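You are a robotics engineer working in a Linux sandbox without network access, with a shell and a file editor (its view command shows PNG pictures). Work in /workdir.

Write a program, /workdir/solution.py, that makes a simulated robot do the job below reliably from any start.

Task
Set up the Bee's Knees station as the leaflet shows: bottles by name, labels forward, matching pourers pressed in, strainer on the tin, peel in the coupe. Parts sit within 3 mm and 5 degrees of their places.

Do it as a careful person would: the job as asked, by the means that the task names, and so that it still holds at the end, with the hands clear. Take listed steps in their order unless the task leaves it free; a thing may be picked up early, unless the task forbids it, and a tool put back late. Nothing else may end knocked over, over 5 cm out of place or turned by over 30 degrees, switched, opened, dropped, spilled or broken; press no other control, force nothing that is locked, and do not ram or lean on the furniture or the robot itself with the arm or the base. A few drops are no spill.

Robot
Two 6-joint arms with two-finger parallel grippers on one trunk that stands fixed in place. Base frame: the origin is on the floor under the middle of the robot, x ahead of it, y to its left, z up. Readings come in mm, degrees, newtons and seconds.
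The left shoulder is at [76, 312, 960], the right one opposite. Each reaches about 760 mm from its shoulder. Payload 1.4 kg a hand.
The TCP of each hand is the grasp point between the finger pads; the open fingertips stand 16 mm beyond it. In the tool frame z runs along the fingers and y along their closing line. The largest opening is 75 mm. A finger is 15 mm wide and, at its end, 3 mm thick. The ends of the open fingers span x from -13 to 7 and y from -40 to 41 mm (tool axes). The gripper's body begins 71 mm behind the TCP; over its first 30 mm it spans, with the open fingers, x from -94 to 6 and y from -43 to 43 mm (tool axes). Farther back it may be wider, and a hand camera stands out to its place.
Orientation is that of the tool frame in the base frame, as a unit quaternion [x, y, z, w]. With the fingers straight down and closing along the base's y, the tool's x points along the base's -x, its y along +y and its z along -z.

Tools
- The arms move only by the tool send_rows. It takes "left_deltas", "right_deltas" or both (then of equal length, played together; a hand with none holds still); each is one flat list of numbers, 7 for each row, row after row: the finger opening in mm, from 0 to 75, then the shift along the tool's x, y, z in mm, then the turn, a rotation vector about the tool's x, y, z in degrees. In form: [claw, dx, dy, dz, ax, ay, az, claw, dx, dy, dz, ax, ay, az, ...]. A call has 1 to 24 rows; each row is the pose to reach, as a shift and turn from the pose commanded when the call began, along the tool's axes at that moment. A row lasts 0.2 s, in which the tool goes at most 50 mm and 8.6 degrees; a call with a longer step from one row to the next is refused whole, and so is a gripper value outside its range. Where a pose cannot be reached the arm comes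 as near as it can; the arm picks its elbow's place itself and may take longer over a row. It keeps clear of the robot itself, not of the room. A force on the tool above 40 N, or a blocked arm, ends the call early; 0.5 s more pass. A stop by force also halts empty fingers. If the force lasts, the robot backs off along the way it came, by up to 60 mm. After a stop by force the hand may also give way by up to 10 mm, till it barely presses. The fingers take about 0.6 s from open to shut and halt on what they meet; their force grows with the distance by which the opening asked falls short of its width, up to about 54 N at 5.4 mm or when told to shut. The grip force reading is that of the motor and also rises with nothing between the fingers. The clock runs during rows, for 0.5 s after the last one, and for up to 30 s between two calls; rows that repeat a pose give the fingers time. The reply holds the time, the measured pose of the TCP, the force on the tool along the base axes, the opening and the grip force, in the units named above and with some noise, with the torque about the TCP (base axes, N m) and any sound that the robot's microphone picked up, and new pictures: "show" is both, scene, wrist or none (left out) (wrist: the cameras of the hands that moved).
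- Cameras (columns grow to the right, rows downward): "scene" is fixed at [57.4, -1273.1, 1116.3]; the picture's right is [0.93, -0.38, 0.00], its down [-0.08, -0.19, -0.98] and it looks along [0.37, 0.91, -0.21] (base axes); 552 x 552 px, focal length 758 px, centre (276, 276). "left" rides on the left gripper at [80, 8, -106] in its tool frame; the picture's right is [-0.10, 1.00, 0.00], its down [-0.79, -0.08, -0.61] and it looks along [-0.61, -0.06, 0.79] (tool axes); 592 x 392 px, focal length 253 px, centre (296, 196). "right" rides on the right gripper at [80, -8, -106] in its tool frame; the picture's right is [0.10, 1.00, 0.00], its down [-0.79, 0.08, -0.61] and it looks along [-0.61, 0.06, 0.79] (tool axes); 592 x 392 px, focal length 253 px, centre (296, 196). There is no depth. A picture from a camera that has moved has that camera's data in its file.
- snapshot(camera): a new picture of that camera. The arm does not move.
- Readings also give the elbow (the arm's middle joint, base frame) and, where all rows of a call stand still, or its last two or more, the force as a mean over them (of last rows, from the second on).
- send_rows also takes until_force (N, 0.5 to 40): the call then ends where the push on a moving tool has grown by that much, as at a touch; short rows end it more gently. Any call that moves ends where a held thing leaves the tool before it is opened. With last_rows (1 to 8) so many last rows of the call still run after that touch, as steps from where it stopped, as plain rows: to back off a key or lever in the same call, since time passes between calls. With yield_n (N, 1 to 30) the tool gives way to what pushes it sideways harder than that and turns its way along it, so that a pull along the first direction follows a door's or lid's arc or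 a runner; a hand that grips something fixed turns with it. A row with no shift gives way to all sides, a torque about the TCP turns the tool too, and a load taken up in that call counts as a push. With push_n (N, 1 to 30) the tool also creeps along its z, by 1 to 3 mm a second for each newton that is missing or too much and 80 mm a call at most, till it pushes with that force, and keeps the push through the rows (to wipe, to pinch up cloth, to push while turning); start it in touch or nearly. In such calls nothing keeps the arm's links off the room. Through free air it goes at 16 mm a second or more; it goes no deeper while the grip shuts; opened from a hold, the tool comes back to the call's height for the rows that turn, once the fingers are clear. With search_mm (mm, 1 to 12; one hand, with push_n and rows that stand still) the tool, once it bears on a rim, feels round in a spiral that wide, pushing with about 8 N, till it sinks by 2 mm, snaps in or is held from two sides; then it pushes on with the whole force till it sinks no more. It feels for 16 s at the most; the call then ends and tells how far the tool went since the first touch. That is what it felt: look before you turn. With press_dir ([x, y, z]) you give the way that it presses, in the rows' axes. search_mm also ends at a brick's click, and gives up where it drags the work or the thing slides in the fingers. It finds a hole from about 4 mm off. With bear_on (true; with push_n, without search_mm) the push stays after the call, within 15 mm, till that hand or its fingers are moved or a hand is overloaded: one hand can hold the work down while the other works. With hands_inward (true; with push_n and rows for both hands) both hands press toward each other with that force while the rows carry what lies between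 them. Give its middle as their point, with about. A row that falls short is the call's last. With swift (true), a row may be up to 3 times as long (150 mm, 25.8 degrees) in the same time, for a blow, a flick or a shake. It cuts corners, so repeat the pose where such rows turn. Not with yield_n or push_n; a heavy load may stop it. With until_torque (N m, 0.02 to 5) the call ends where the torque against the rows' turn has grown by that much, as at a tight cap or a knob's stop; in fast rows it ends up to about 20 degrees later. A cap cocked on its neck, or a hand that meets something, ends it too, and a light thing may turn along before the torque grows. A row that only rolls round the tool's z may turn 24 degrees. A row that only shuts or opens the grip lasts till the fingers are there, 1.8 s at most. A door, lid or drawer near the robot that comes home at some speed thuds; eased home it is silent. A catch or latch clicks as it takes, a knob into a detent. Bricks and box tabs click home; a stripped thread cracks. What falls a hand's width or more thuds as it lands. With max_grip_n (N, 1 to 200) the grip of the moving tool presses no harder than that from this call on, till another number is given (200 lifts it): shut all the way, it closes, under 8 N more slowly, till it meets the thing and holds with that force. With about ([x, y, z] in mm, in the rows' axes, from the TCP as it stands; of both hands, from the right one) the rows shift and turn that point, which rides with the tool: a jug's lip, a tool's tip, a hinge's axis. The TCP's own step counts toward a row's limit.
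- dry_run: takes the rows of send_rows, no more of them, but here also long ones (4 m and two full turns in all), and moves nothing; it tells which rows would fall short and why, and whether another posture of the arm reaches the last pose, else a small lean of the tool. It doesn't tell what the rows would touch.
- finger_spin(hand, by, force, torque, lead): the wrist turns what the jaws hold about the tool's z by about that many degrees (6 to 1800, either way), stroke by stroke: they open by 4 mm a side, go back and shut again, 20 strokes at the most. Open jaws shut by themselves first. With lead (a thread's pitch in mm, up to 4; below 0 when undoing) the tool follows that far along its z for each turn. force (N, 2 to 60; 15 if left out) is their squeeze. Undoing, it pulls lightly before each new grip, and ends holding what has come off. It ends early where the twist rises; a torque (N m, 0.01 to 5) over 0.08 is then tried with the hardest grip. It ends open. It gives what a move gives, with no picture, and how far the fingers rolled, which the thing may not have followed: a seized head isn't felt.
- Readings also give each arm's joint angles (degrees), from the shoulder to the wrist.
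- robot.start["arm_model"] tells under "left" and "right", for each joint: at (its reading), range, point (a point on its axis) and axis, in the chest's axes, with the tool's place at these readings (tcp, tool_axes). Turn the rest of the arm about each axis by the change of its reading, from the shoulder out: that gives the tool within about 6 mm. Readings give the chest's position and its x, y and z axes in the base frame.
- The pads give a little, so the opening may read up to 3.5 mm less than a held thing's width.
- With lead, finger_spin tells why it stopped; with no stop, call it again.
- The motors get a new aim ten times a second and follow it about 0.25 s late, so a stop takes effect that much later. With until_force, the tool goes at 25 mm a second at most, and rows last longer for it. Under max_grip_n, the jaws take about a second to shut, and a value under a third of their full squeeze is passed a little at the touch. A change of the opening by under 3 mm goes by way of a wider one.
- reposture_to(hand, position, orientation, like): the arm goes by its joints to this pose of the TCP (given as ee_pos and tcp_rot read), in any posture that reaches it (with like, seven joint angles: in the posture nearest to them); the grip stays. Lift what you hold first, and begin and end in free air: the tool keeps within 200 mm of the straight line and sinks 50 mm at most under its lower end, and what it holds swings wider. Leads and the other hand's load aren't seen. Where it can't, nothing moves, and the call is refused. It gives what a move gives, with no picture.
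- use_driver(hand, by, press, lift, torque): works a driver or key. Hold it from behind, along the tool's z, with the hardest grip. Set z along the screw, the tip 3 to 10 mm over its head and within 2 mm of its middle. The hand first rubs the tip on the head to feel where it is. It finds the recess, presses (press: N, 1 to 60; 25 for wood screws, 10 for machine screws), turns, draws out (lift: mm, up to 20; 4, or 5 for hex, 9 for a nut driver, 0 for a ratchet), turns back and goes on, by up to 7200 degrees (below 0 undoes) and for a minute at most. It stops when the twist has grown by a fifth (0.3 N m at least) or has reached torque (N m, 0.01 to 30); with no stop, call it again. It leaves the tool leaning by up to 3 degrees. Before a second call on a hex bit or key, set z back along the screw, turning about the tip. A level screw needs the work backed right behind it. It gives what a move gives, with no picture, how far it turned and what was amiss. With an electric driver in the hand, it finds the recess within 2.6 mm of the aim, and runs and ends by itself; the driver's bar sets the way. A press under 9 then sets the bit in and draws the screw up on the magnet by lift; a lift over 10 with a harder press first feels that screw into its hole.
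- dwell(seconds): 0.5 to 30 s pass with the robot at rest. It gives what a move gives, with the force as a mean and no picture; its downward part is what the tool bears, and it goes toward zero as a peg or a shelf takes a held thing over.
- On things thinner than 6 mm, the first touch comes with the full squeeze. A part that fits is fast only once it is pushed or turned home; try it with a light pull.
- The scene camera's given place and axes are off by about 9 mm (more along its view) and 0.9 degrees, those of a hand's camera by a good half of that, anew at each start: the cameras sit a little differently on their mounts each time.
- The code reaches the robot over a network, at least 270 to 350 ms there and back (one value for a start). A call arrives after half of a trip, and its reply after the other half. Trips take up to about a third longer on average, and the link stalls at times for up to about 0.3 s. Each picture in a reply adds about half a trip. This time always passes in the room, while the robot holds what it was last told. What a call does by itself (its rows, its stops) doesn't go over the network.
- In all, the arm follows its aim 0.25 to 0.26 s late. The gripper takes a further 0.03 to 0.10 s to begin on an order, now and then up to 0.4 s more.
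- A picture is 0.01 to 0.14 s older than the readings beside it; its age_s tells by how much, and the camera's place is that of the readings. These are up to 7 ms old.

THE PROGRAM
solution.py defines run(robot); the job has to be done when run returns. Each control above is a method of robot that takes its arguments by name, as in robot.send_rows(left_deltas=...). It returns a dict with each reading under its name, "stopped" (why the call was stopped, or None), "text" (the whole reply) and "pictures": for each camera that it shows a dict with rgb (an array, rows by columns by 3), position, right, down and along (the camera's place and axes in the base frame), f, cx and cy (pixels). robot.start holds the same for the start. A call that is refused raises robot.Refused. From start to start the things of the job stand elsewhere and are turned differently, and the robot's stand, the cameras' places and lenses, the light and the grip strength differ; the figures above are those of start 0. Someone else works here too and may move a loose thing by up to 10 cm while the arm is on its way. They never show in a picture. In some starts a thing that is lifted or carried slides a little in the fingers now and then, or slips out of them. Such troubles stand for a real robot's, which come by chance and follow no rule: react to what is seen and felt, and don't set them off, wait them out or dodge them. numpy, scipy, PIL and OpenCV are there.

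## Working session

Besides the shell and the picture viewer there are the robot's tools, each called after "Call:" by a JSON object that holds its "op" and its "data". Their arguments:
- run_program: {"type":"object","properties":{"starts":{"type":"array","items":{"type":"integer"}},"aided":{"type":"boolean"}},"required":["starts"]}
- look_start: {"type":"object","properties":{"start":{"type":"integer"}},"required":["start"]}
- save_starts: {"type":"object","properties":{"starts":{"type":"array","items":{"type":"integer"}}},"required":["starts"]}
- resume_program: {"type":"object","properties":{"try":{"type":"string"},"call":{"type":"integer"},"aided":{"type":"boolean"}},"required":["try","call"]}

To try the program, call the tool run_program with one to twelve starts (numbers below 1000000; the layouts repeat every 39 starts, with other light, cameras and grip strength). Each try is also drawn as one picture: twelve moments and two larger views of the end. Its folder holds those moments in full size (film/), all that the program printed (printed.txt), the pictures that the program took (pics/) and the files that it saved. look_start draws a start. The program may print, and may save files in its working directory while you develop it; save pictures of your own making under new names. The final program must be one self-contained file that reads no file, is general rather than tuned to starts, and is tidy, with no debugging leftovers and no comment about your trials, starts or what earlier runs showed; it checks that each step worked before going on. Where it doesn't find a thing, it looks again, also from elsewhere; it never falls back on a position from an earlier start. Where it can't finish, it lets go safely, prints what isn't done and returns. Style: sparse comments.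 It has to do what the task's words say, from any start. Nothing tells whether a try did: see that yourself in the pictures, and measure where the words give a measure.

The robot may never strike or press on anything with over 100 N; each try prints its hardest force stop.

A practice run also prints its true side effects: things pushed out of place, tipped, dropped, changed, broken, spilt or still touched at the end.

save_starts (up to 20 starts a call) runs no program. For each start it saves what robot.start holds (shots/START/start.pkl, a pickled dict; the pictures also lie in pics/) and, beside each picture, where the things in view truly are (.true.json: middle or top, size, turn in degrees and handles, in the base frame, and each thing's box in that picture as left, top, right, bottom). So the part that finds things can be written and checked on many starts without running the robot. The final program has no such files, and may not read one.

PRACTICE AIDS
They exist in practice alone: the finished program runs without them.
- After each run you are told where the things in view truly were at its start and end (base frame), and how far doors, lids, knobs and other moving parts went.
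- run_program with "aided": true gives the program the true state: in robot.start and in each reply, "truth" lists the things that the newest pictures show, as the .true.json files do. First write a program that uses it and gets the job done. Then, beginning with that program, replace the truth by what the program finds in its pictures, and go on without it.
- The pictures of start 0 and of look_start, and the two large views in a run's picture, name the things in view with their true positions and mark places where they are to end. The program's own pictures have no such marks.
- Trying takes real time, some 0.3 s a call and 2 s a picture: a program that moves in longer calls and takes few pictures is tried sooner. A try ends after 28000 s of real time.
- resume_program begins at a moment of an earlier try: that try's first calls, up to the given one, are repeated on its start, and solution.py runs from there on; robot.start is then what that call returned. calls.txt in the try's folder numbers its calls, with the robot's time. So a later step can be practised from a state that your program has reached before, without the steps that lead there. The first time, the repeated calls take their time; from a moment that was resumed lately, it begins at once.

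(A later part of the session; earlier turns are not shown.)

```bash
cd /workdir && cat src/handle.py src/station.py
```

```text
from find import *
# ---------------------------------------------------------------- handling things


def about(T, point, *sigmas):
    """The covariance of a pose that is loose by sigmas about one of its points."""
    L = lever(T[:3, 3] - apply(T, point))
    return L @ spread(*sigmas) @ L.T


def sliding(arm):
    """The covariance of a held thing that may have slid between the pads."""
    tool = arm.tool()
    L = lever(arm.held.pose[:3, 3] - tool[:3, 3]) @ np.kron(np.eye(2), tool[:3, :3])
    return L @ spread(5, 0, 5, 0, 7, 0) @ L.T


def upright(thing, T):
    if lean_of(T) > 4:
        return T
    middle = pose(thing.shape.middle)
    return pose((T @ middle)[:3, 3], rot("z", yaw_of(T))) @ inv(middle)


class Handler(Finder):
    """Takes things up and sets them down by what the cameras see."""
    SIDEWAYS = np.array([1, 1, 0, 1, 1, 1])

    def refit(self, thing, views, shift, lean, turn, point=None, least=0.22):
        """Fits a thing near its supposed pose, or farther off where that suits the views clearly better."""
        shape, others = thing.shape, self.known(thing)
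        cov = about(thing.pose, shape.middle if point is None else point, shift, shift, shift, lean, lean, 0 if shape.round else turn)
        wide = 3 * cov + next((sliding(arm) for arm in self.arms if arm.held is thing), spread(2 * shift, 2 * shift, 0, 0, 0, 0))
        fit, far = (max((Fit(shape, thing.pose, c, views, others) for _ in range(3)), key=lambda f: f.evidence) for c in (cov, wide))
        note("  refit", thing.name, fit.seen, fit.quality, fit.completeness(), offset(thing.pose, fit.pose), "far", far.evidence / (fit.evidence + 1e-6))
        if far.evidence > 1.12 * fit.evidence:
            fit = far
            note("  FAR", fit.quality, fit.completeness(), offset(thing.pose, fit.pose))
        if fit.quality < least:
            raise Trouble(f"the {thing.name} is not where it was")
        thing.pose = fit.pose

    def inspect(self, thing):
        """Measures a thing from close by."""
        arm = self.nearest_arm(thing.middle())
        views = self.close_views(arm, thing, thing.pose)
        thing.doubt = 2.0
        self.refit(thing, views, 3, 2, 10, least=0.25)
        thing.pose = upright(thing, thing.pose)
        if lean_of(thing.pose) < 1:
            self.refit(thing, views, 1, 0.2, 4)
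            thing.pose = upright(thing, thing.pose)
        thing.doubt = -0.5
        self.hazards.pop(thing, None)
        if isinstance(thing.shape, Bottle):
            self.read_label(thing, views)
            self.seek_label(arm, thing)

    def sight(self, arm, thing, *slack):
        """Fits a thing as the arm's own camera sees it, free of the arm's errors."""
        view = self.look(arm)
        view.pose, view.cov = arm.tool() @ arm.mount(), np.zeros((6, 6))
        arm.carry()
        self.refit(thing, [view], *slack, arm.grasp.pose[:3, 3])

    def pick(self, arm, thing, grasp):
        shape, G = thing.shape, grasp.pose
        self.park(self.other(arm))
        arm.claw, arm.grasp = grasp.opening, grasp
        self.go(arm, [arm.solve(backed(thing.pose @ G, shape.approach))[0]])
        self.sight(arm, thing, 3, 0.3, 0.7)
        if self.hazards:
            raise Trouble("something has been moved")
        arm.near = shape
        arm.step(backed(thing.pose @ G, 42))
        arm.step(backed(thing.pose @ G, 24))
        self.sight(arm, thing, 1.5, 0.2, 0.7)
        arm.step(backed(thing.pose @ G, 8))
        arm.glide(thing.pose @ G, 1.3)
        arm.set_claw(0.0, max_grip_n=shape.squeeze)
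        note(" gripped", arm.width, grasp.width)
        if abs(arm.width - grasp.width) > 5 or arm.width < 0.4 * grasp.width:
            raise Trouble(f"the fingers missed the {thing.name}")
        arm.held, arm.hold, arm.load, arm.source = thing, inv(arm.tool()) @ thing.pose, shape.mass, thing.pose
        arm.hold[1, 3] -= apply(arm.hold, G[:3, 3])[1]
        T = arm.target
        for height in (6, 16, shape.lift):
            if arm.step(raised(T, height))[2] > 16:
                thing.fast = True
                arm.step(T)
                self.let_go(arm)
                raise Trouble(f"the {thing.name} is fast")
        arm.near = None
        self.sight(arm, thing, 1.0, 0.3, 0.7)
        arm.hold = inv(arm.tool()) @ thing.pose

    def observe(self, arm, base, place):
        """Learns from the other hand's camera where the thing in a hand is over its place."""
        thing, watcher, views = arm.held, self.other(arm), []
        skin = thing.shape.skin()
        skin = skin[skin[:, 2] < 85][::2]
        points = np.vstack([apply(thing.pose, skin), apply(raised(place, thing.shape.hover - 6), skin * (1, 1, 0))])

        def dislike(toward, q):
            used = unit(np.array([(view.pose[:3, 3] - place[:3, 3]) * (1, 1, 0) for view in views] + [UP]))
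            return 2 * np.abs(toward[:, 2] - 0.5) + 2.5 * np.abs(unit(toward * (1, 1, 0)) @ used.T).max(1) ** 2

        for _ in range(3):
            with contextlib.suppress(Trouble):
                views.append(self.register(watcher, self.look_at(watcher, points, 140, dislike, [thing])))
        views.append(self.look(arm))
        if base is not self.board:
            self.refit(base, views, 1.0, 0.2, 0.5, least=0.18)
            for view in views:
                self.pin(view, base)
        self.refit(thing, views, 1.5, 1.5, 3, inv(arm.hold)[:3, 3])
        arm.hold = inv(arm.tool()) @ thing.pose

    def sink(self, arm, place, rim, end):
        """Lowers a held thing to a height over its place, or till it stalls under a light push; gives its height."""
        def height():
            return (arm.held.pose - place)[2, 3]

        push, miss = 0.0, np.zeros(6)
        for _ in range(40):
            before = height()
            if before < end or push > arm.held.shape.push:
                break
            above = before > rim - 1.5
            pace = 4.0 if not above else 0.0 if rim and rim + 1 < before < rim + 4 and norm(miss[:2]) > 0.8 else 2.0
            miss = arm.move_held(raised(place, before - pace), self.SIDEWAYS * above, push)
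            sunk = before - height()
            push = 1.3 * push + 0.3 if sunk < 0.2 * pace else 0.5 * push if sunk > pace + 1 else push
        note(" down", height())
        return height()

    def press(self, arm, place):
        """Pushes a pourer home and tries it with a light pull."""
        with contextlib.suppress(Trouble):
            for push in (3.0, 6.0, 8.0, 10.0, 12.0):
                if push < 9 or "snap" not in arm.sounds:
                    arm.move_held(raised(place, (arm.held.pose - place)[2, 3]), self.SIDEWAYS, push)
                    note(" pressed", push, (arm.held.pose - place)[2, 3], arm.sounds)
        if arm.held:
            arm.lag = np.zeros(6)
            arm.move_held(place, np.zeros(6), -2.0)
            note(" pulled", (arm.held.pose - place)[2, 3])
            arm.held.fast = (arm.held.pose - place)[2, 3] < 3.5
            return arm.held.fast
        raise Slip("the pourer slipped out of the fingers")

    def insert(self, arm, base, place):
        """Makes one try at lowering the held thing into its seat; tells whether it is in."""
        thing, shape, seat = arm.held, arm.held.shape, place[:3, 3] - base.pose[:3, 3]
        arm.glide(raised(place, shape.hover) @ inv(arm.hold), 2.0, arm.hold[:3, 3])
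        self.observe(arm, base, place)
        place[:3, 3] = base.pose[:3, 3] + seat
        if norm(offset(thing.pose, raised(place, shape.hover))) > 7:
            return False
        arm.glide(raised(place, shape.depth + 6) @ inv(arm.hold), 1.2, arm.hold[:3, 3])
        arm.sounds = ""
        if self.sink(arm, place, shape.depth, 0.5) > max(shape.depth - 6, 4):
            return False
        return not isinstance(base.shape, Bottle) or self.press(arm, place)

    def put(self, arm, base, place):
        """Sets the held thing down, on the table or in its seat on a base, and lets go."""
        thing, shape, place = arm.held, arm.held.shape, place.copy()
        self.park(self.other(arm))
        self.go(arm, [arm.solve(raised(place, shape.lift) @ inv(arm.hold))[0]])
        arm.near = shape
        if base is None:
            with contextlib.suppress(Trouble):
                self.sight(arm, thing, 1.0, 0.3, 0.7)
                arm.hold = inv(arm.tool()) @ thing.pose
            arm.glide(raised(place, 8) @ inv(arm.hold), 2.0, arm.hold[:3, 3])
            self.sink(arm, place, 0.0, -3.0)
            return self.let_go(arm)
        for _ in range(6):
            try:
                if self.insert(arm, base, place):
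                    break
            except Slip:
                raise
            except Trouble as trouble:
                note(" again:", trouble)
                arm.step(raised(place, shape.lift) @ inv(arm.hold))
        else:
            raise Trouble(f"the {thing.name} does not go into its place")
        self.let_go(arm)

    def let_go(self, arm):
        arm.target = arm.tool()
        for share in (0.5, 0.0) if arm.load > 0.1 else (0.0,):
            arm.load, arm.lag = share * arm.load, share * arm.lag
            arm.step(arm.target, np.zeros(6))
        arm.held = None
        arm.set_claw(arm.grasp.opening)
        with contextlib.suppress(Trouble):
            self.park(self.other(arm))
        shape, arm.near = arm.near, None
        arm.step(backed(arm.target, shape.approach))
from handle import *
# ---------------------------------------------------------------- the job


class Station(Handler):
    BOTTLES = ("gin bottle", "lemon bottle", "honey bottle")
    POURERS = ("green pourer", "yellow pourer", "orange pourer")
    ORDER = BOTTLES + POURERS + ("tin", "strainer", "jigger", "coupe", "peel")

    def __init__(self, robot):
        shapes = {
            "board": Board(), "leaflet": Leaflet(), "holder": Holder(), "tin": Tin(), "jigger": Jigger(),
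            "strainer": Strainer(), "dish": Dish(), "coupe": Coupe(),
            "gin bottle": Bottle((-0.35, 0.14), (-0.03, -0.05)), "lemon bottle": Bottle((0.11, 0.9), (-0.05, 0.2)),
            "honey bottle": Bottle((0.41, 0.25), (0.13, 0.07)),
            "green pourer": Pourer(158, 0.4), "yellow pourer": Pourer(50, 0.7), "orange pourer": Pourer(16, 0.6), "peel": Peel()}
        super().__init__(robot, [Thing(name, shape) for name, shape in shapes.items()])
        seats = {"strainer": ("tin", (0, 0, 110), 180), "peel": ("coupe", (0, 0, 71), 0)}
        for x, bottle, pourer, tool in zip(Board.COLUMNS, self.BOTTLES, self.POURERS, ("tin", "jigger", "coupe")):
            seats[bottle] = "board", (x, Board.BACK, Board.FLOOR), 0
            seats[pourer] = bottle, (0, 0, Bottle.HEIGHT - Pourer.PLUG), 0
            seats[tool] = "board", (x, Board.FRONT, Board.FLOOR), 0
        self.seats = {self.things[name]: (self.things[seats[name][0]], *seats[name][1:]) for name in self.ORDER}
        self.done = []

    def todo(self):
        return [thing for thing in self.seats if thing not in self.done]

    def goals(self, thing):
        base, at, yaw = self.seats[thing]
        yaw += yaw_of(self.board.pose + base.pose * (not base.shape.round))
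        return pose(base.pose[:3, 3] + self.board.pose[:3, :3] @ at, rot("z", yaw)) @ TURNS[::1 if thing.shape.round else 18 if isinstance(thing.shape, Peel) else 36]

    def in_place(self, thing, within=5.0):
        middle = pose(thing.shape.middle)
        miss = offset(thing.pose @ middle, self.goals(thing) @ middle)
        miss = miss[np.abs(miss[:, 5]).argmin()] * (1, 1, 1, 1, 1, not thing.shape.round)
        note(" in place?", thing.name, miss)
        if isinstance(thing.shape, Pourer) and not thing.fast:
            return False
        return norm(miss[:2]) < thing.shape.slack and abs(miss[2]) < 3.5 and norm(miss[3:]) < within

    def transfer(self, move):
        thing, arm, grasp, place, _ = move
        note("MOVE", thing.name, arm.hand, grasp.pose[:3, 3], lean_of(grasp.pose), "to", place[:3, 3], yaw_of(place))
        thing.shunned.append((arm, grasp))
        self.pick(arm, thing, grasp)
        self.put(arm, self.base_under(thing, place), place)
        thing.shunned.pop()

    def base_under(self, thing, place):
        if norm((place - self.goals(thing)[0])[:3, 3]) < 10:
            return self.seats[thing][0]
        return self.things["holder"] if isinstance(thing.shape, Pourer) and lean_of(place) < 4 and place[2, 3] > TABLE + 3 else None

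    def free_hands(self):
        """Sets down what a hand still holds and draws the hands back, after a step went wrong."""
        for arm in self.arms:
            if arm.held:
                thing = arm.held
                if arm.near:
                    arm.near = None
                    arm.step(raised(arm.tool(), thing.shape.hover))
                groups = [(arm.source[None], 0.0), *self.stops(thing)]
                places = np.vstack([group for group, _ in groups])
                costs = np.concatenate([cost + self.ease(arm, thing, group @ inv(arm.hold), arm.grasp.opening) for group, cost in groups])
                place = places[(costs + norm((places - thing.pose)[:, :3, 3]) / 300).argmin()]
                note("SET DOWN", thing.name, place[:3, 3])
                self.put(arm, self.base_under(thing, place), place)
            elif arm.near:
                self.let_go(arm)

    def locate(self, thing):
        """Measures a thing, and looks for it if it is not where it was."""
        if thing is self.board:
            thing.doubt = -0.5
            return self.find_board(self.nearest_arm(thing.middle()))
        try:
            self.inspect(thing)
        except Trouble as trouble:
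            note("REFIND", trouble)
            levels = [TABLE, TABLE + Board.TOP] + ([self.goals(thing)[0, 2, 3]] if thing in self.seats else [])
            self.refind(thing, levels)
            self.inspect(thing)

    def settle_doubts(self):
        for thing in self.things.values():
            if thing.doubt > 1 or thing in self.hazards:
                note("DOUBT", thing.name, thing.doubt)
                self.locate(thing)
                if thing in self.done and not self.in_place(thing):
                    self.done.remove(thing)

    def make_room(self, thing):
        """Moves away a neighbour that keeps the hands from a thing."""
        for other in sorted(self.todo(), key=lambda t: norm(t.middle() - thing.middle()))[1:5]:
            T, other.pose = other.pose, raised(other.pose, -TABLE)
            helps = self.next_move(thing, self.goals(thing)).cost < np.inf
            other.pose = T
            far = [group for group, cost in self.stops(other) if norm((group[0] - thing.pose)[:3, 3]) > 160] if helps else []
            if far:
                self.locate(other)
                move = self.next_move(other, np.vstack(far))
                if move.cost < np.inf:
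                    self.transfer(move)
                    return self.locate(other)
        raise Trouble(f"no grasp takes the {thing.name} to its place")

    def bring(self, thing):
        """Moves a thing till it is seen in its place."""
        trouble = Trouble(f"the {thing.name} does not stay in its place")
        for attempt in range(9):
            try:
                self.free_hands()
                self.locate(thing)
                if self.in_place(thing, 3.2 + 0.2 * attempt) or thing.fast or any(self.seats[t][0] is thing for t in self.done):
                    return self.done.append(thing)
                self.settle_doubts()
                move = self.next_move(thing, self.goals(thing))
                if move.cost < np.inf:
                    self.transfer(move)
                else:
                    self.make_room(thing)
            except Trouble as error:
                note("TROUBLE", error)
                trouble = error
        raise trouble

    def next_thing(self):
        """The leaflet leaves only the order among the bottles free."""
        todo = self.todo()
        bottles = [thing for thing in todo if thing.name in self.BOTTLES]
        return next((b for b in bottles if len(bottles) > 1 and self.next_move(b, self.goals(b)).cost < np.inf), todo[0])

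    def review(self):
        """Looks over the finished station and takes back what is no longer in its place."""
        cells = np.vstack([apply(thing.pose, thing.shape.skin()[::8]) for thing in self.done])
        views = [view for arm in self.arms for view in self.scan(arm, cells, 3)]
        for thing in self.done:
            before = thing.pose
            try:
                self.refit(thing, self.best_views(thing, before, views), 1.5, 1, 3, least=0.0)
            except Trouble:
                thing.doubt = 2.0
            if norm(offset(before, upright(thing, thing.pose))) > 3:
                thing.doubt = 2.0
            thing.pose = before
        self.settle_doubts()

    def work(self):
        self.find_leaflet(self.calibrate())
        self.survey()
        self.carry_on()

    def carry_on(self):
        for _ in range(2):
            if self.todo():
                while self.todo():
                    self.bring(self.next_thing())
                self.review()

    def withdraw(self):
        for _ in range(3):
            with contextlib.suppress(Trouble):
                self.free_hands()
                for arm in self.arms:
                    self.park(arm)


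def run(robot):
    station = Station(robot)
    try:
        station.work()
    except Trouble as trouble:
        print(f"Stopped: {trouble}.")
    station.withdraw()
    amiss = [thing.name for thing in station.seats if thing not in station.done or not station.in_place(thing)]
    print(f"Not in place: {', '.join(amiss)}." if amiss else "The station is set up.")
```

```bash
cd /workdir && cat src/vision.py src/watch.py
```

```text
from shapes import *
# ---------------------------------------------------------------- fitting shapes to pictures


def lever(d):
    """Carries a nudge over to a point that lies d away."""
    L = np.eye(6)
    L[:3, 3:] = np.cross(np.eye(3), d).T * RAD
    return L


def sample(image, uv):
    uv = np.clip(uv, -9999, 9999).astype(np.float32)
    return cv2.remap(image, uv[..., 0], uv[..., 1], cv2.INTER_LINEAR, borderMode=cv2.BORDER_REPLICATE)


class Thing:
    def __init__(self, name, shape, T=None):
        self.name, self.shape, self.pose = name, shape, T
        self.doubt, self.shunned, self.fast = 0.0, [], False

    def middle(self):
        return apply(self.pose, self.shape.middle)

    def gap(self, points, within):
        """Distance of points from the thing; exact only where it is less than within."""
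        p = apply(inv(self.pose), points)
        gap = box_gap(p, self.shape.middle, self.shape.half)
        near = gap < within
        if near.any():
            gap[near] = np.maximum(gap[near], self.shape.gap(p[near]))
        return gap

    def hides(self, points, eye):
        back = inv(self.pose)
        p = apply(back, points)
        ray = apply(back, eye) - p
        length = norm(ray)
        ray = ray / length[:, None] + 1e-9
        ends = (np.array(self.shape.bounds)[:, None] - p) / ray
        first, last = np.maximum(ends.min(0).max(1), 3.0), np.minimum(ends.max(0).min(1), length)
        hit = last > first
        if hit.any():
            t = np.linspace(first[hit], last[hit], 24)
            gap = self.shape.gap(p[hit] + t[..., None] * ray[hit])
            hit[hit] = (gap < np.minimum(t[1] - t[0], 2.0) / 2).any(0)
        return hit


def in_sight(points, eye, spheres, things):
    ray, centres = points - eye, spheres[:, :3] - eye
    length, ray = norm(ray)[:, None], unit(ray)

    def passes(centres, radii):
        along = ray @ centres.T
        t = np.clip(along, 0, length)
        return (centres ** 2).sum(1) - 2 * t * along + t * t > radii ** 2

    seen = passes(centres, spheres[:, 3] + 2.5).all(1)
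    for thing in things:
        near = seen & ~passes(thing.middle()[None] - eye, norm(thing.shape.half))[:, 0]
        if near.any():
            seen[near] = ~thing.hides(points[near], eye)
    return seen


class View:
    """A picture, the camera's pose and its covariance, and the parts of the robot that block the sight."""

    def __init__(self, picture, T, cov, own, spheres):
        self.rgb, self.pose, self.cov, self.spheres = picture["rgb"], T, cov, spheres
        self.f, self.centre = picture["f"], np.array([picture["cx"], picture["cy"]]) - 0.5
        self.open = np.zeros(self.rgb.shape[:2], np.uint8)
        self.open[3:-3, 3:-3] = 1
        for corners in own:
            cv2.fillConvexPoly(self.open, cv2.convexHull(np.int32(self.pixels(corners) + 0.5)), 0)
        self.open = cv2.erode(self.open, np.ones((5, 5), np.uint8))
        self.image = cv2.GaussianBlur(self.rgb.astype(np.float32), (0, 0), 0.6)

    def pixels(self, local):
        return local[..., :2] / np.maximum(local[..., 2:], 1e-3) * self.f + self.centre

    def project(self, points):
        return self.pixels(apply(inv(self.pose), points))

    def shows(self, points, things=()):
        seen = sample(self.open, self.project(points)[None])[0] > 0
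        if seen.any():
            seen[seen] = in_sight(points[seen], self.pose[:3, 3], self.spheres, things)
        return seen

    def colours(self, points):
        return sample(self.image, self.project(points)[None])[0]

    def from_above(self, image, corner, step, size, z):
        """An image of this view laid on a level plane, with rows along x and columns along y."""
        K = np.array([[self.f, 0, self.centre[0]], [0, self.f, self.centre[1]], [0, 0, 1]])
        H = K @ inv(self.pose)[:3] @ [[0, step, corner[0]], [step, 0, corner[1]], [0, 0, z], [0, 0, 1]]
        return cv2.warpPerspective(image, H, (size[1], size[0]), flags=cv2.INTER_LINEAR | cv2.WARP_INVERSE_MAP)


class Trace:
    """How much a picture looks like an edge, at half-pixel steps across each edge point of a shape."""

    def __init__(self, view, shape, T, cov, things, reach=None):
        self.view = view
        rows = shape.edges(apply(inv(T), view.pose[:3, 3]))
        rows = rows[view.shows(apply(T, rows[:, :3]), things)]
        P, m, contrast = apply(T, rows[:, :3]), rows[:, 3:6] @ T[:3, :3].T, rows[:, 6:9]
        self.rows, self.weight = rows, rows[:, 9]
        if not len(rows):
            return
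        local, n = apply(inv(view.pose), P), (m @ view.pose[:3, :3])[:, :2]
        self.J = np.c_[m, np.cross(P - T[:3, 3], m) * RAD] * (view.f / local[:, 2] / norm(n))[:, None]
        L, depth = lever(T[:3, 3] - view.pose[:3, 3]), np.r_[P.mean(0) - view.pose[:3, 3], 0, 0, 0] * shape.size_error
        self.cov = L @ view.cov @ L.T + np.outer(depth, depth)
        sigma = np.sqrt(((self.J @ (cov + self.cov)) * self.J).sum(1))
        self.reach = reach or int(min(2.5 * np.percentile(sigma, 90) + 5, 60))
        self.steps = np.arange(-self.reach, self.reach + 0.1, 0.5)
        self.uv, self.n = view.pixels(local), unit(n)
        wide = np.arange(-self.reach - 0.5, self.reach + 0.6, 0.5)
        at, side = self.uv[:, None] + wide[:, None] * self.n[:, None], self.n[:, None, ::-1] * (1.4, -1.4)
        before, middle, after = (sample(view.image, at + k * side) for k in (-1, 0, 1))
        colour = (before + middle + after) / 3
        change, skew = colour[:, 2:] - colour[:, :-2], norm(after - before)[:, 1:-1] / 4.8
        signed = np.maximum((change * unit(contrast)[:, None]).sum(2), 0)
        self.strength = np.where(contrast.any(1)[:, None], signed, norm(change)) / 1.73
        floor = 2.0 + 0.02 * colour[:, 1:-1].mean(2)
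        self.edge = self.strength ** 2 / (self.strength ** 2 + floor ** 2 + 6 * skew ** 2)

    def agreement(self, nudges, blur):
        """Evidence for each nudge of the shape, over what the clutter round it gives."""
        near = ndimage.gaussian_filter1d(ndimage.maximum_filter1d(self.edge, 2 * int(blur) + 1), 1.5 * blur)
        near = near - 0.7 * ndimage.uniform_filter1d(near, 2 * int(5 * blur + 6) + 1)
        near[:, [0, -1]] = 0
        index = np.clip(2 * (nudges @ self.J.T + self.reach) + 0.5, 0, len(self.steps) - 1).astype(int)
        return near[np.arange(len(near)), index] @ self.weight

    def match(self, x, sigma):
        """The edges nearest to the nudged shape, and how far each is trusted."""
        a, b, c = self.strength[:, :-2], self.strength[:, 1:-1], self.strength[:, 2:]
        at = self.steps[1:-1] + np.clip(0.25 * (a - c) / np.minimum(a - 2 * b + c, -1e-6), -0.25, 0.25)
        trust = ((b >= a) & (b > c)) * self.edge[:, 1:-1] / (1 + ((at - (self.J @ x)[:, None]) / sigma) ** 2 / 3) ** 2
        best = np.arange(len(at)), (trust * np.sqrt(b)).argmax(1)
        return at[best], trust[best] * self.weight


class Fit:
    """The pose of a shape that suits some views best, near a guess with a covariance."""

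    def __init__(self, shape, guess, cov, views, things=(), rounds=3):
        self.pose, self.cov, self.seen, self.quality, self.evidence = guess, cov, 0.0, 0.0, 0.0
        root = np.linalg.cholesky(cov)
        for scale in (1.0, 0.3, 0.0)[:rounds]:
            traces = [Trace(view, shape, self.pose, cov * scale ** 2, things) for view in views]
            self.traces = [t for t in traces if len(t.weight) > 5]
            if not self.traces:
                self.seen = self.quality = self.evidence = 0.0
                return
            mean = offset(self.pose, guess)
            x = self.search(mean, root, scale) if scale else np.zeros(6)
            self.pose = nudge(self.pose, self.polish(x, mean, np.linalg.inv(cov)))

    def search(self, mean, root, scale):
        J = np.vstack([t.J for t in self.traces]) @ root
        power, axes = np.linalg.eigh(J.T @ J / len(J))
        pixels, basis = np.sqrt(np.maximum(power, 1e-9)), root @ axes
        gain = min(1.0, 150 / sum(t.weight.sum() for t in self.traces))
        slack = [np.sqrt(((t.J @ t.cov) * t.J).sum(1).mean()) for t in self.traces]
        centre, best = np.linalg.solve(basis, mean), np.zeros((1, 6))
        blur, width = 0.6, np.full(6, scale)
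        while np.prod(np.maximum(1.5 * scale * pixels / blur, 1)) > 1200:
            blur *= 1.2
        while True:
            z = best[RNG.integers(len(best), size=1200)] + RNG.normal(size=(1200, 6)) * width
            z = np.vstack([best, z])
            score = sum(t.agreement(z @ basis.T, max(blur, 0.7 * s)) for t, s in zip(self.traces, slack))
            best = z[np.argsort(0.5 * ((z - centre) ** 2).sum(1) - gain * score)[:20]]
            if blur < 0.55:
                return basis @ best[0]
            width, blur = np.minimum(width * 0.8, blur / pixels), max(blur * 0.65, 0.5)

    def polish(self, x, mean, prior):
        own = np.zeros((len(self.traces), 6))
        for sigma in (1.3, 1.0, 0.8, 0.6, 0.5, 0.5):
            parts, found = [], 0.0
            for t, e in zip(self.traces, own):
                at, trust = t.match(x + e, sigma)
                found, t.trust = found + trust.sum(), trust
                trust = trust / sigma ** 2 / max(1.0, trust.sum() / 60)
                H = t.J.T @ (trust[:, None] * t.J)
                fade = np.linalg.inv(np.eye(6) + H @ t.cov)
                parts.append((fade @ H, fade @ t.J.T @ (trust * at)))
            self.cov = np.linalg.inv(prior + sum(H for H, _ in parts))
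            x = self.cov @ (prior @ mean + sum(b for _, b in parts))
            own = [t.cov @ (b - H @ x) for t, (H, b) in zip(self.traces, parts)]
        self.cov = (self.cov + self.cov.T) / 2
        self.seen = sum(t.weight.sum() for t in self.traces)
        self.quality = found / self.seen
        self.evidence = sum(t.agreement(x + e, 0.6) for t, e in zip(self.traces, own))
        return x

    def completeness(self):
        """The share of edges that was found in the worse half, upper or lower, of the shape."""
        if not self.traces:
            return 0.0
        z, weight, trust = np.vstack([np.c_[t.rows[:, 2], t.weight, t.trust] for t in self.traces]).T
        return min(trust[half].sum() / weight[half].sum() for half in np.array_split(np.argsort(z), 2))
from scene import *
# ---------------------------------------------------------------- looking


class Watch(Scene):
    """Takes pictures with the hand cameras and places them by the board."""

    def __init__(self, robot, things):
        self.calibration = Calibration()
        super().__init__([Arm(robot, hand, self.calibration) for hand in SIDE], things)
        self.board = self.things["board"]

    def go(self, arm, choices):
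        """Takes an arm to the first of some postures that it can get to."""
        for _ in range(4):
            try:
                return arm.travel(self.route(arm, choices[0]))
            except Slip:
                raise
            except Trouble as trouble:
                note("  barred", trouble, choices[0])
                choices = [q for q in choices if np.abs(q - choices[0]).max() > 25] or choices
        raise Trouble(f"the {arm.hand} arm has no free way")

    def park(self, arm):
        q = np.array([50 * SIDE[arm.hand], -12, 88, 75, 0, 0])
        if np.abs(arm.q - q).max() > 3:
            self.go(arm, [q])

    def develop(self, arm, shot):
        """Makes a view of a picture, and gives with it the terms of the calibration."""
        T, H, S = self.calibration.camera(shot)
        finger = FINGER_HULL + (0, shot.width / 2, 0)
        own = [apply(inv(arm.mount()), hull) for hull in (finger, finger * (1, -1, 1), PALM_HULL)]
        return View(shot.picture, T, np.zeros((6, 6)), own, shot.spheres), H, S

    def on_board(self, thing):
        return (np.abs(apply(inv(self.board.pose), thing.pose[:3, 3])) < self.board.shape.half)[:2].all()

    def follow_board(self):
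        for thing in self.known(self.board, *(arm.held for arm in self.arms)):
            if self.on_board(thing):
                thing.pose = self.calibration.board() @ inv(self.board.pose) @ thing.pose
        self.board.pose = self.calibration.board()

    def register(self, arm, shot):
        """Places a picture by the board, where that is in it, and learns the arm's errors from it."""
        view, H, S = self.develop(arm, shot)
        fit = Fit(self.board.shape, self.board.pose, S, [view], self.known(self.board))
        miss = offset(self.board.pose, fit.pose)
        view.on_board = fit.seen > 40 and fit.quality > 0.35 and miss @ np.linalg.solve(S, miss) < 36
        note("  look", arm.hand, "board", fit.seen, fit.quality, np.sqrt(miss @ np.linalg.solve(S, miss)), miss)
        if view.on_board:
            self.calibration.learn(H, S, fit.pose, fit.cov)
            self.follow_board()
            view.pose, S = self.board.pose @ inv(fit.pose) @ view.pose, fit.cov
        L = lever(view.pose[:3, 3] - self.board.pose[:3, 3])
        view.cov = L @ S @ L.T
        self.audit(view)
        return view

    def audit(self, view):
        """Casts doubt on the things that a view does not show where they should be."""
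        shifts = RNG.normal(size=(150, 6)) * (2, 2, 1.5, 0, 0, 0)
        for thing in self.known(self.things["leaflet"], *(arm.held for arm in self.arms)):
            skin, others = apply(thing.pose, thing.shape.skin()[::2]), self.known(thing)
            if norm(thing.middle() - view.pose[:3, 3]) > 420 or view.shows(skin, others).mean() < 0.6:
                continue
            trace = Trace(view, thing.shape, thing.pose, spread(2, 2, 2, 0, 0, 0), others)
            if len(trace.weight) > 20:
                score = trace.agreement(shifts, 1.0).max() / trace.weight.sum()
                thing.doubt = max(thing.doubt + (0.2 - score) / 0.08, min(thing.doubt, 0.0))
                note("  doubt", thing.name, score, thing.doubt) if score < 0.2 else 0
                if thing.doubt > 1 and not self.on_board(thing):
                    self.keep_off(thing)

    def pin(self, view, thing):
        """Corrects the place of a view by a thing in it."""
        L = lever(thing.pose[:3, 3] - view.pose[:3, 3])
        S, view.cov = L @ view.cov @ L.T + spread(0.5, 0.5, 0.5, 0.1, 0.1, 0.1), np.zeros((6, 6))
        fit = Fit(thing.shape, thing.pose, S, [view], self.known(thing))
        note("  pin", thing.name, fit.seen, fit.quality, offset(thing.pose, fit.pose))
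        if fit.quality > 0.2:
            view.pose, S = thing.pose @ inv(fit.pose) @ view.pose, fit.cov
        L = lever(view.pose[:3, 3] - thing.pose[:3, 3])
        view.cov = L @ S @ L.T

    def look(self, arm):
        return self.register(arm, arm.snapshot(self.other(arm)))

    def look_at(self, arm, *wish, **details):
        arm.claw = 0.0
        self.go(arm, self.vantage(arm, *wish, **details))
        return arm.snapshot(self.other(arm))

    def find_board(self, arm):
        guesses = np.column_stack(grid(np.arange(250, 640, 55), np.arange(-275, 280, 55), TABLE))
        guesses = guesses[np.argsort(norm(guesses - (430, 0, TABLE)))]
        for x, y, tilt in ((360, 110, 10), (380, 20, 25), (290, 170, 4)):
            arm.claw = 0.0
            self.go(arm, [arm.solve(pose([x, y * SIDE[arm.hand], 1020], aim(-10 * SIDE[arm.hand], tilt)))[0]])
            shot = arm.snapshot(self.other(arm))
            view = self.develop(arm, shot)[0]
            for guess in pose(guesses, rot("z", -90)):
                fit = Fit(self.board.shape, guess, spread(20, 20, 12, 2.5, 2.5, 7), [view], self.known(self.board))
                if fit.seen > 90 and fit.quality > 0.45:
                    self.calibration.move_board(fit.pose)
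                    self.calibration.learn(*self.calibration.camera(shot)[1:], fit.pose, fit.cov + spread(2, 2, 2, 0.3, 0.3, 0.3))
                    self.follow_board()
                    self.front = self.board.pose[0, 3] + 200
                    return
        raise Trouble("the board is not to be seen")

    def find_fingers(self, arm, pictures):
        """Learns the camera's mount from the outline of the shut fingers."""
        part = self.calibration.part[arm.hand]
        T, H = inv(arm.mount()), np.zeros((6, len(self.calibration.x)))
        H[:, part.start:part.start + 6] = -lever(T[:3, 3])
        S = H @ self.calibration.P @ H.T + spread(0.2, 0.2, 0.2, 0.2, 0.2, 0.2)
        fit = Fit(ShutFingers(), T, S, [View(p, np.eye(4), np.zeros((6, 6)), [], np.zeros((0, 4))) for p in pictures])
        note("  fingers", fit.quality, offset(T, fit.pose))
        if fit.quality > 0.3:
            self.calibration.learn(H, S, nudge(self.calibration.board(), offset(T, fit.pose)), fit.cov)

    def calibrate(self):
        """Looks at the board with each wrist turned in many ways."""
        corners, shots = np.column_stack(grid((-110, 0, 110), (-70, 0, 70), Board.TOP)), {}
        for arm in self.arms:
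            self.park(self.other(arm))
            if self.board.pose is None:
                self.find_board(arm)
            shots[arm], postures = [], [arm.q]

            def dislike(toward, q):
                return 2 * np.maximum(0.7 - toward[:, 2], 0) - distance.cdist(q, postures).min(1) / 70

            while len(shots[arm]) < 7:
                if len(postures) > 14:
                    raise Trouble(f"the {arm.hand} arm could not be calibrated")
                shot = self.look_at(arm, apply(self.board.pose, corners), 260, dislike, [self.board])
                postures.append(arm.q)
                if self.register(arm, shot).on_board:
                    shots[arm].append(shot)
        # A second pass starts from errors that are nearly right, where the filter's linear terms hold.
        self.calibration.forget()
        for arm in self.arms:
            self.find_fingers(arm, [shot.picture for shot in shots[arm]])
            for shot in shots[arm]:
                self.register(arm, shot)
        self.calibration.anchor()
        return [self.register(arm, shot) for arm in self.arms for shot in shots[arm]]

    def scan(self, arm, cells, count):
        """Views that between them show each of some points from several sides."""
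        self.park(self.other(arm))
        views, need = [], np.ones(len(cells))
        for _ in range(count):
            used = unit(np.array([view.pose[:3, 3] for view in views] + [(0, 0, 0)]) - need @ cells / need.sum())

            def dislike(toward, q):
                return -3 * np.minimum(toward[:, 2], 0.8) - distance.cdist(toward, used).min(1).clip(0, 0.5)

            views.append(self.register(arm, self.look_at(arm, cells, 230, dislike, worth=4 * need / need.sum())))
            need[views[-1].shows(cells, self.known()) & (norm(cells - views[-1].pose[:3, 3]) < 500)] *= 0.5
        return views
```

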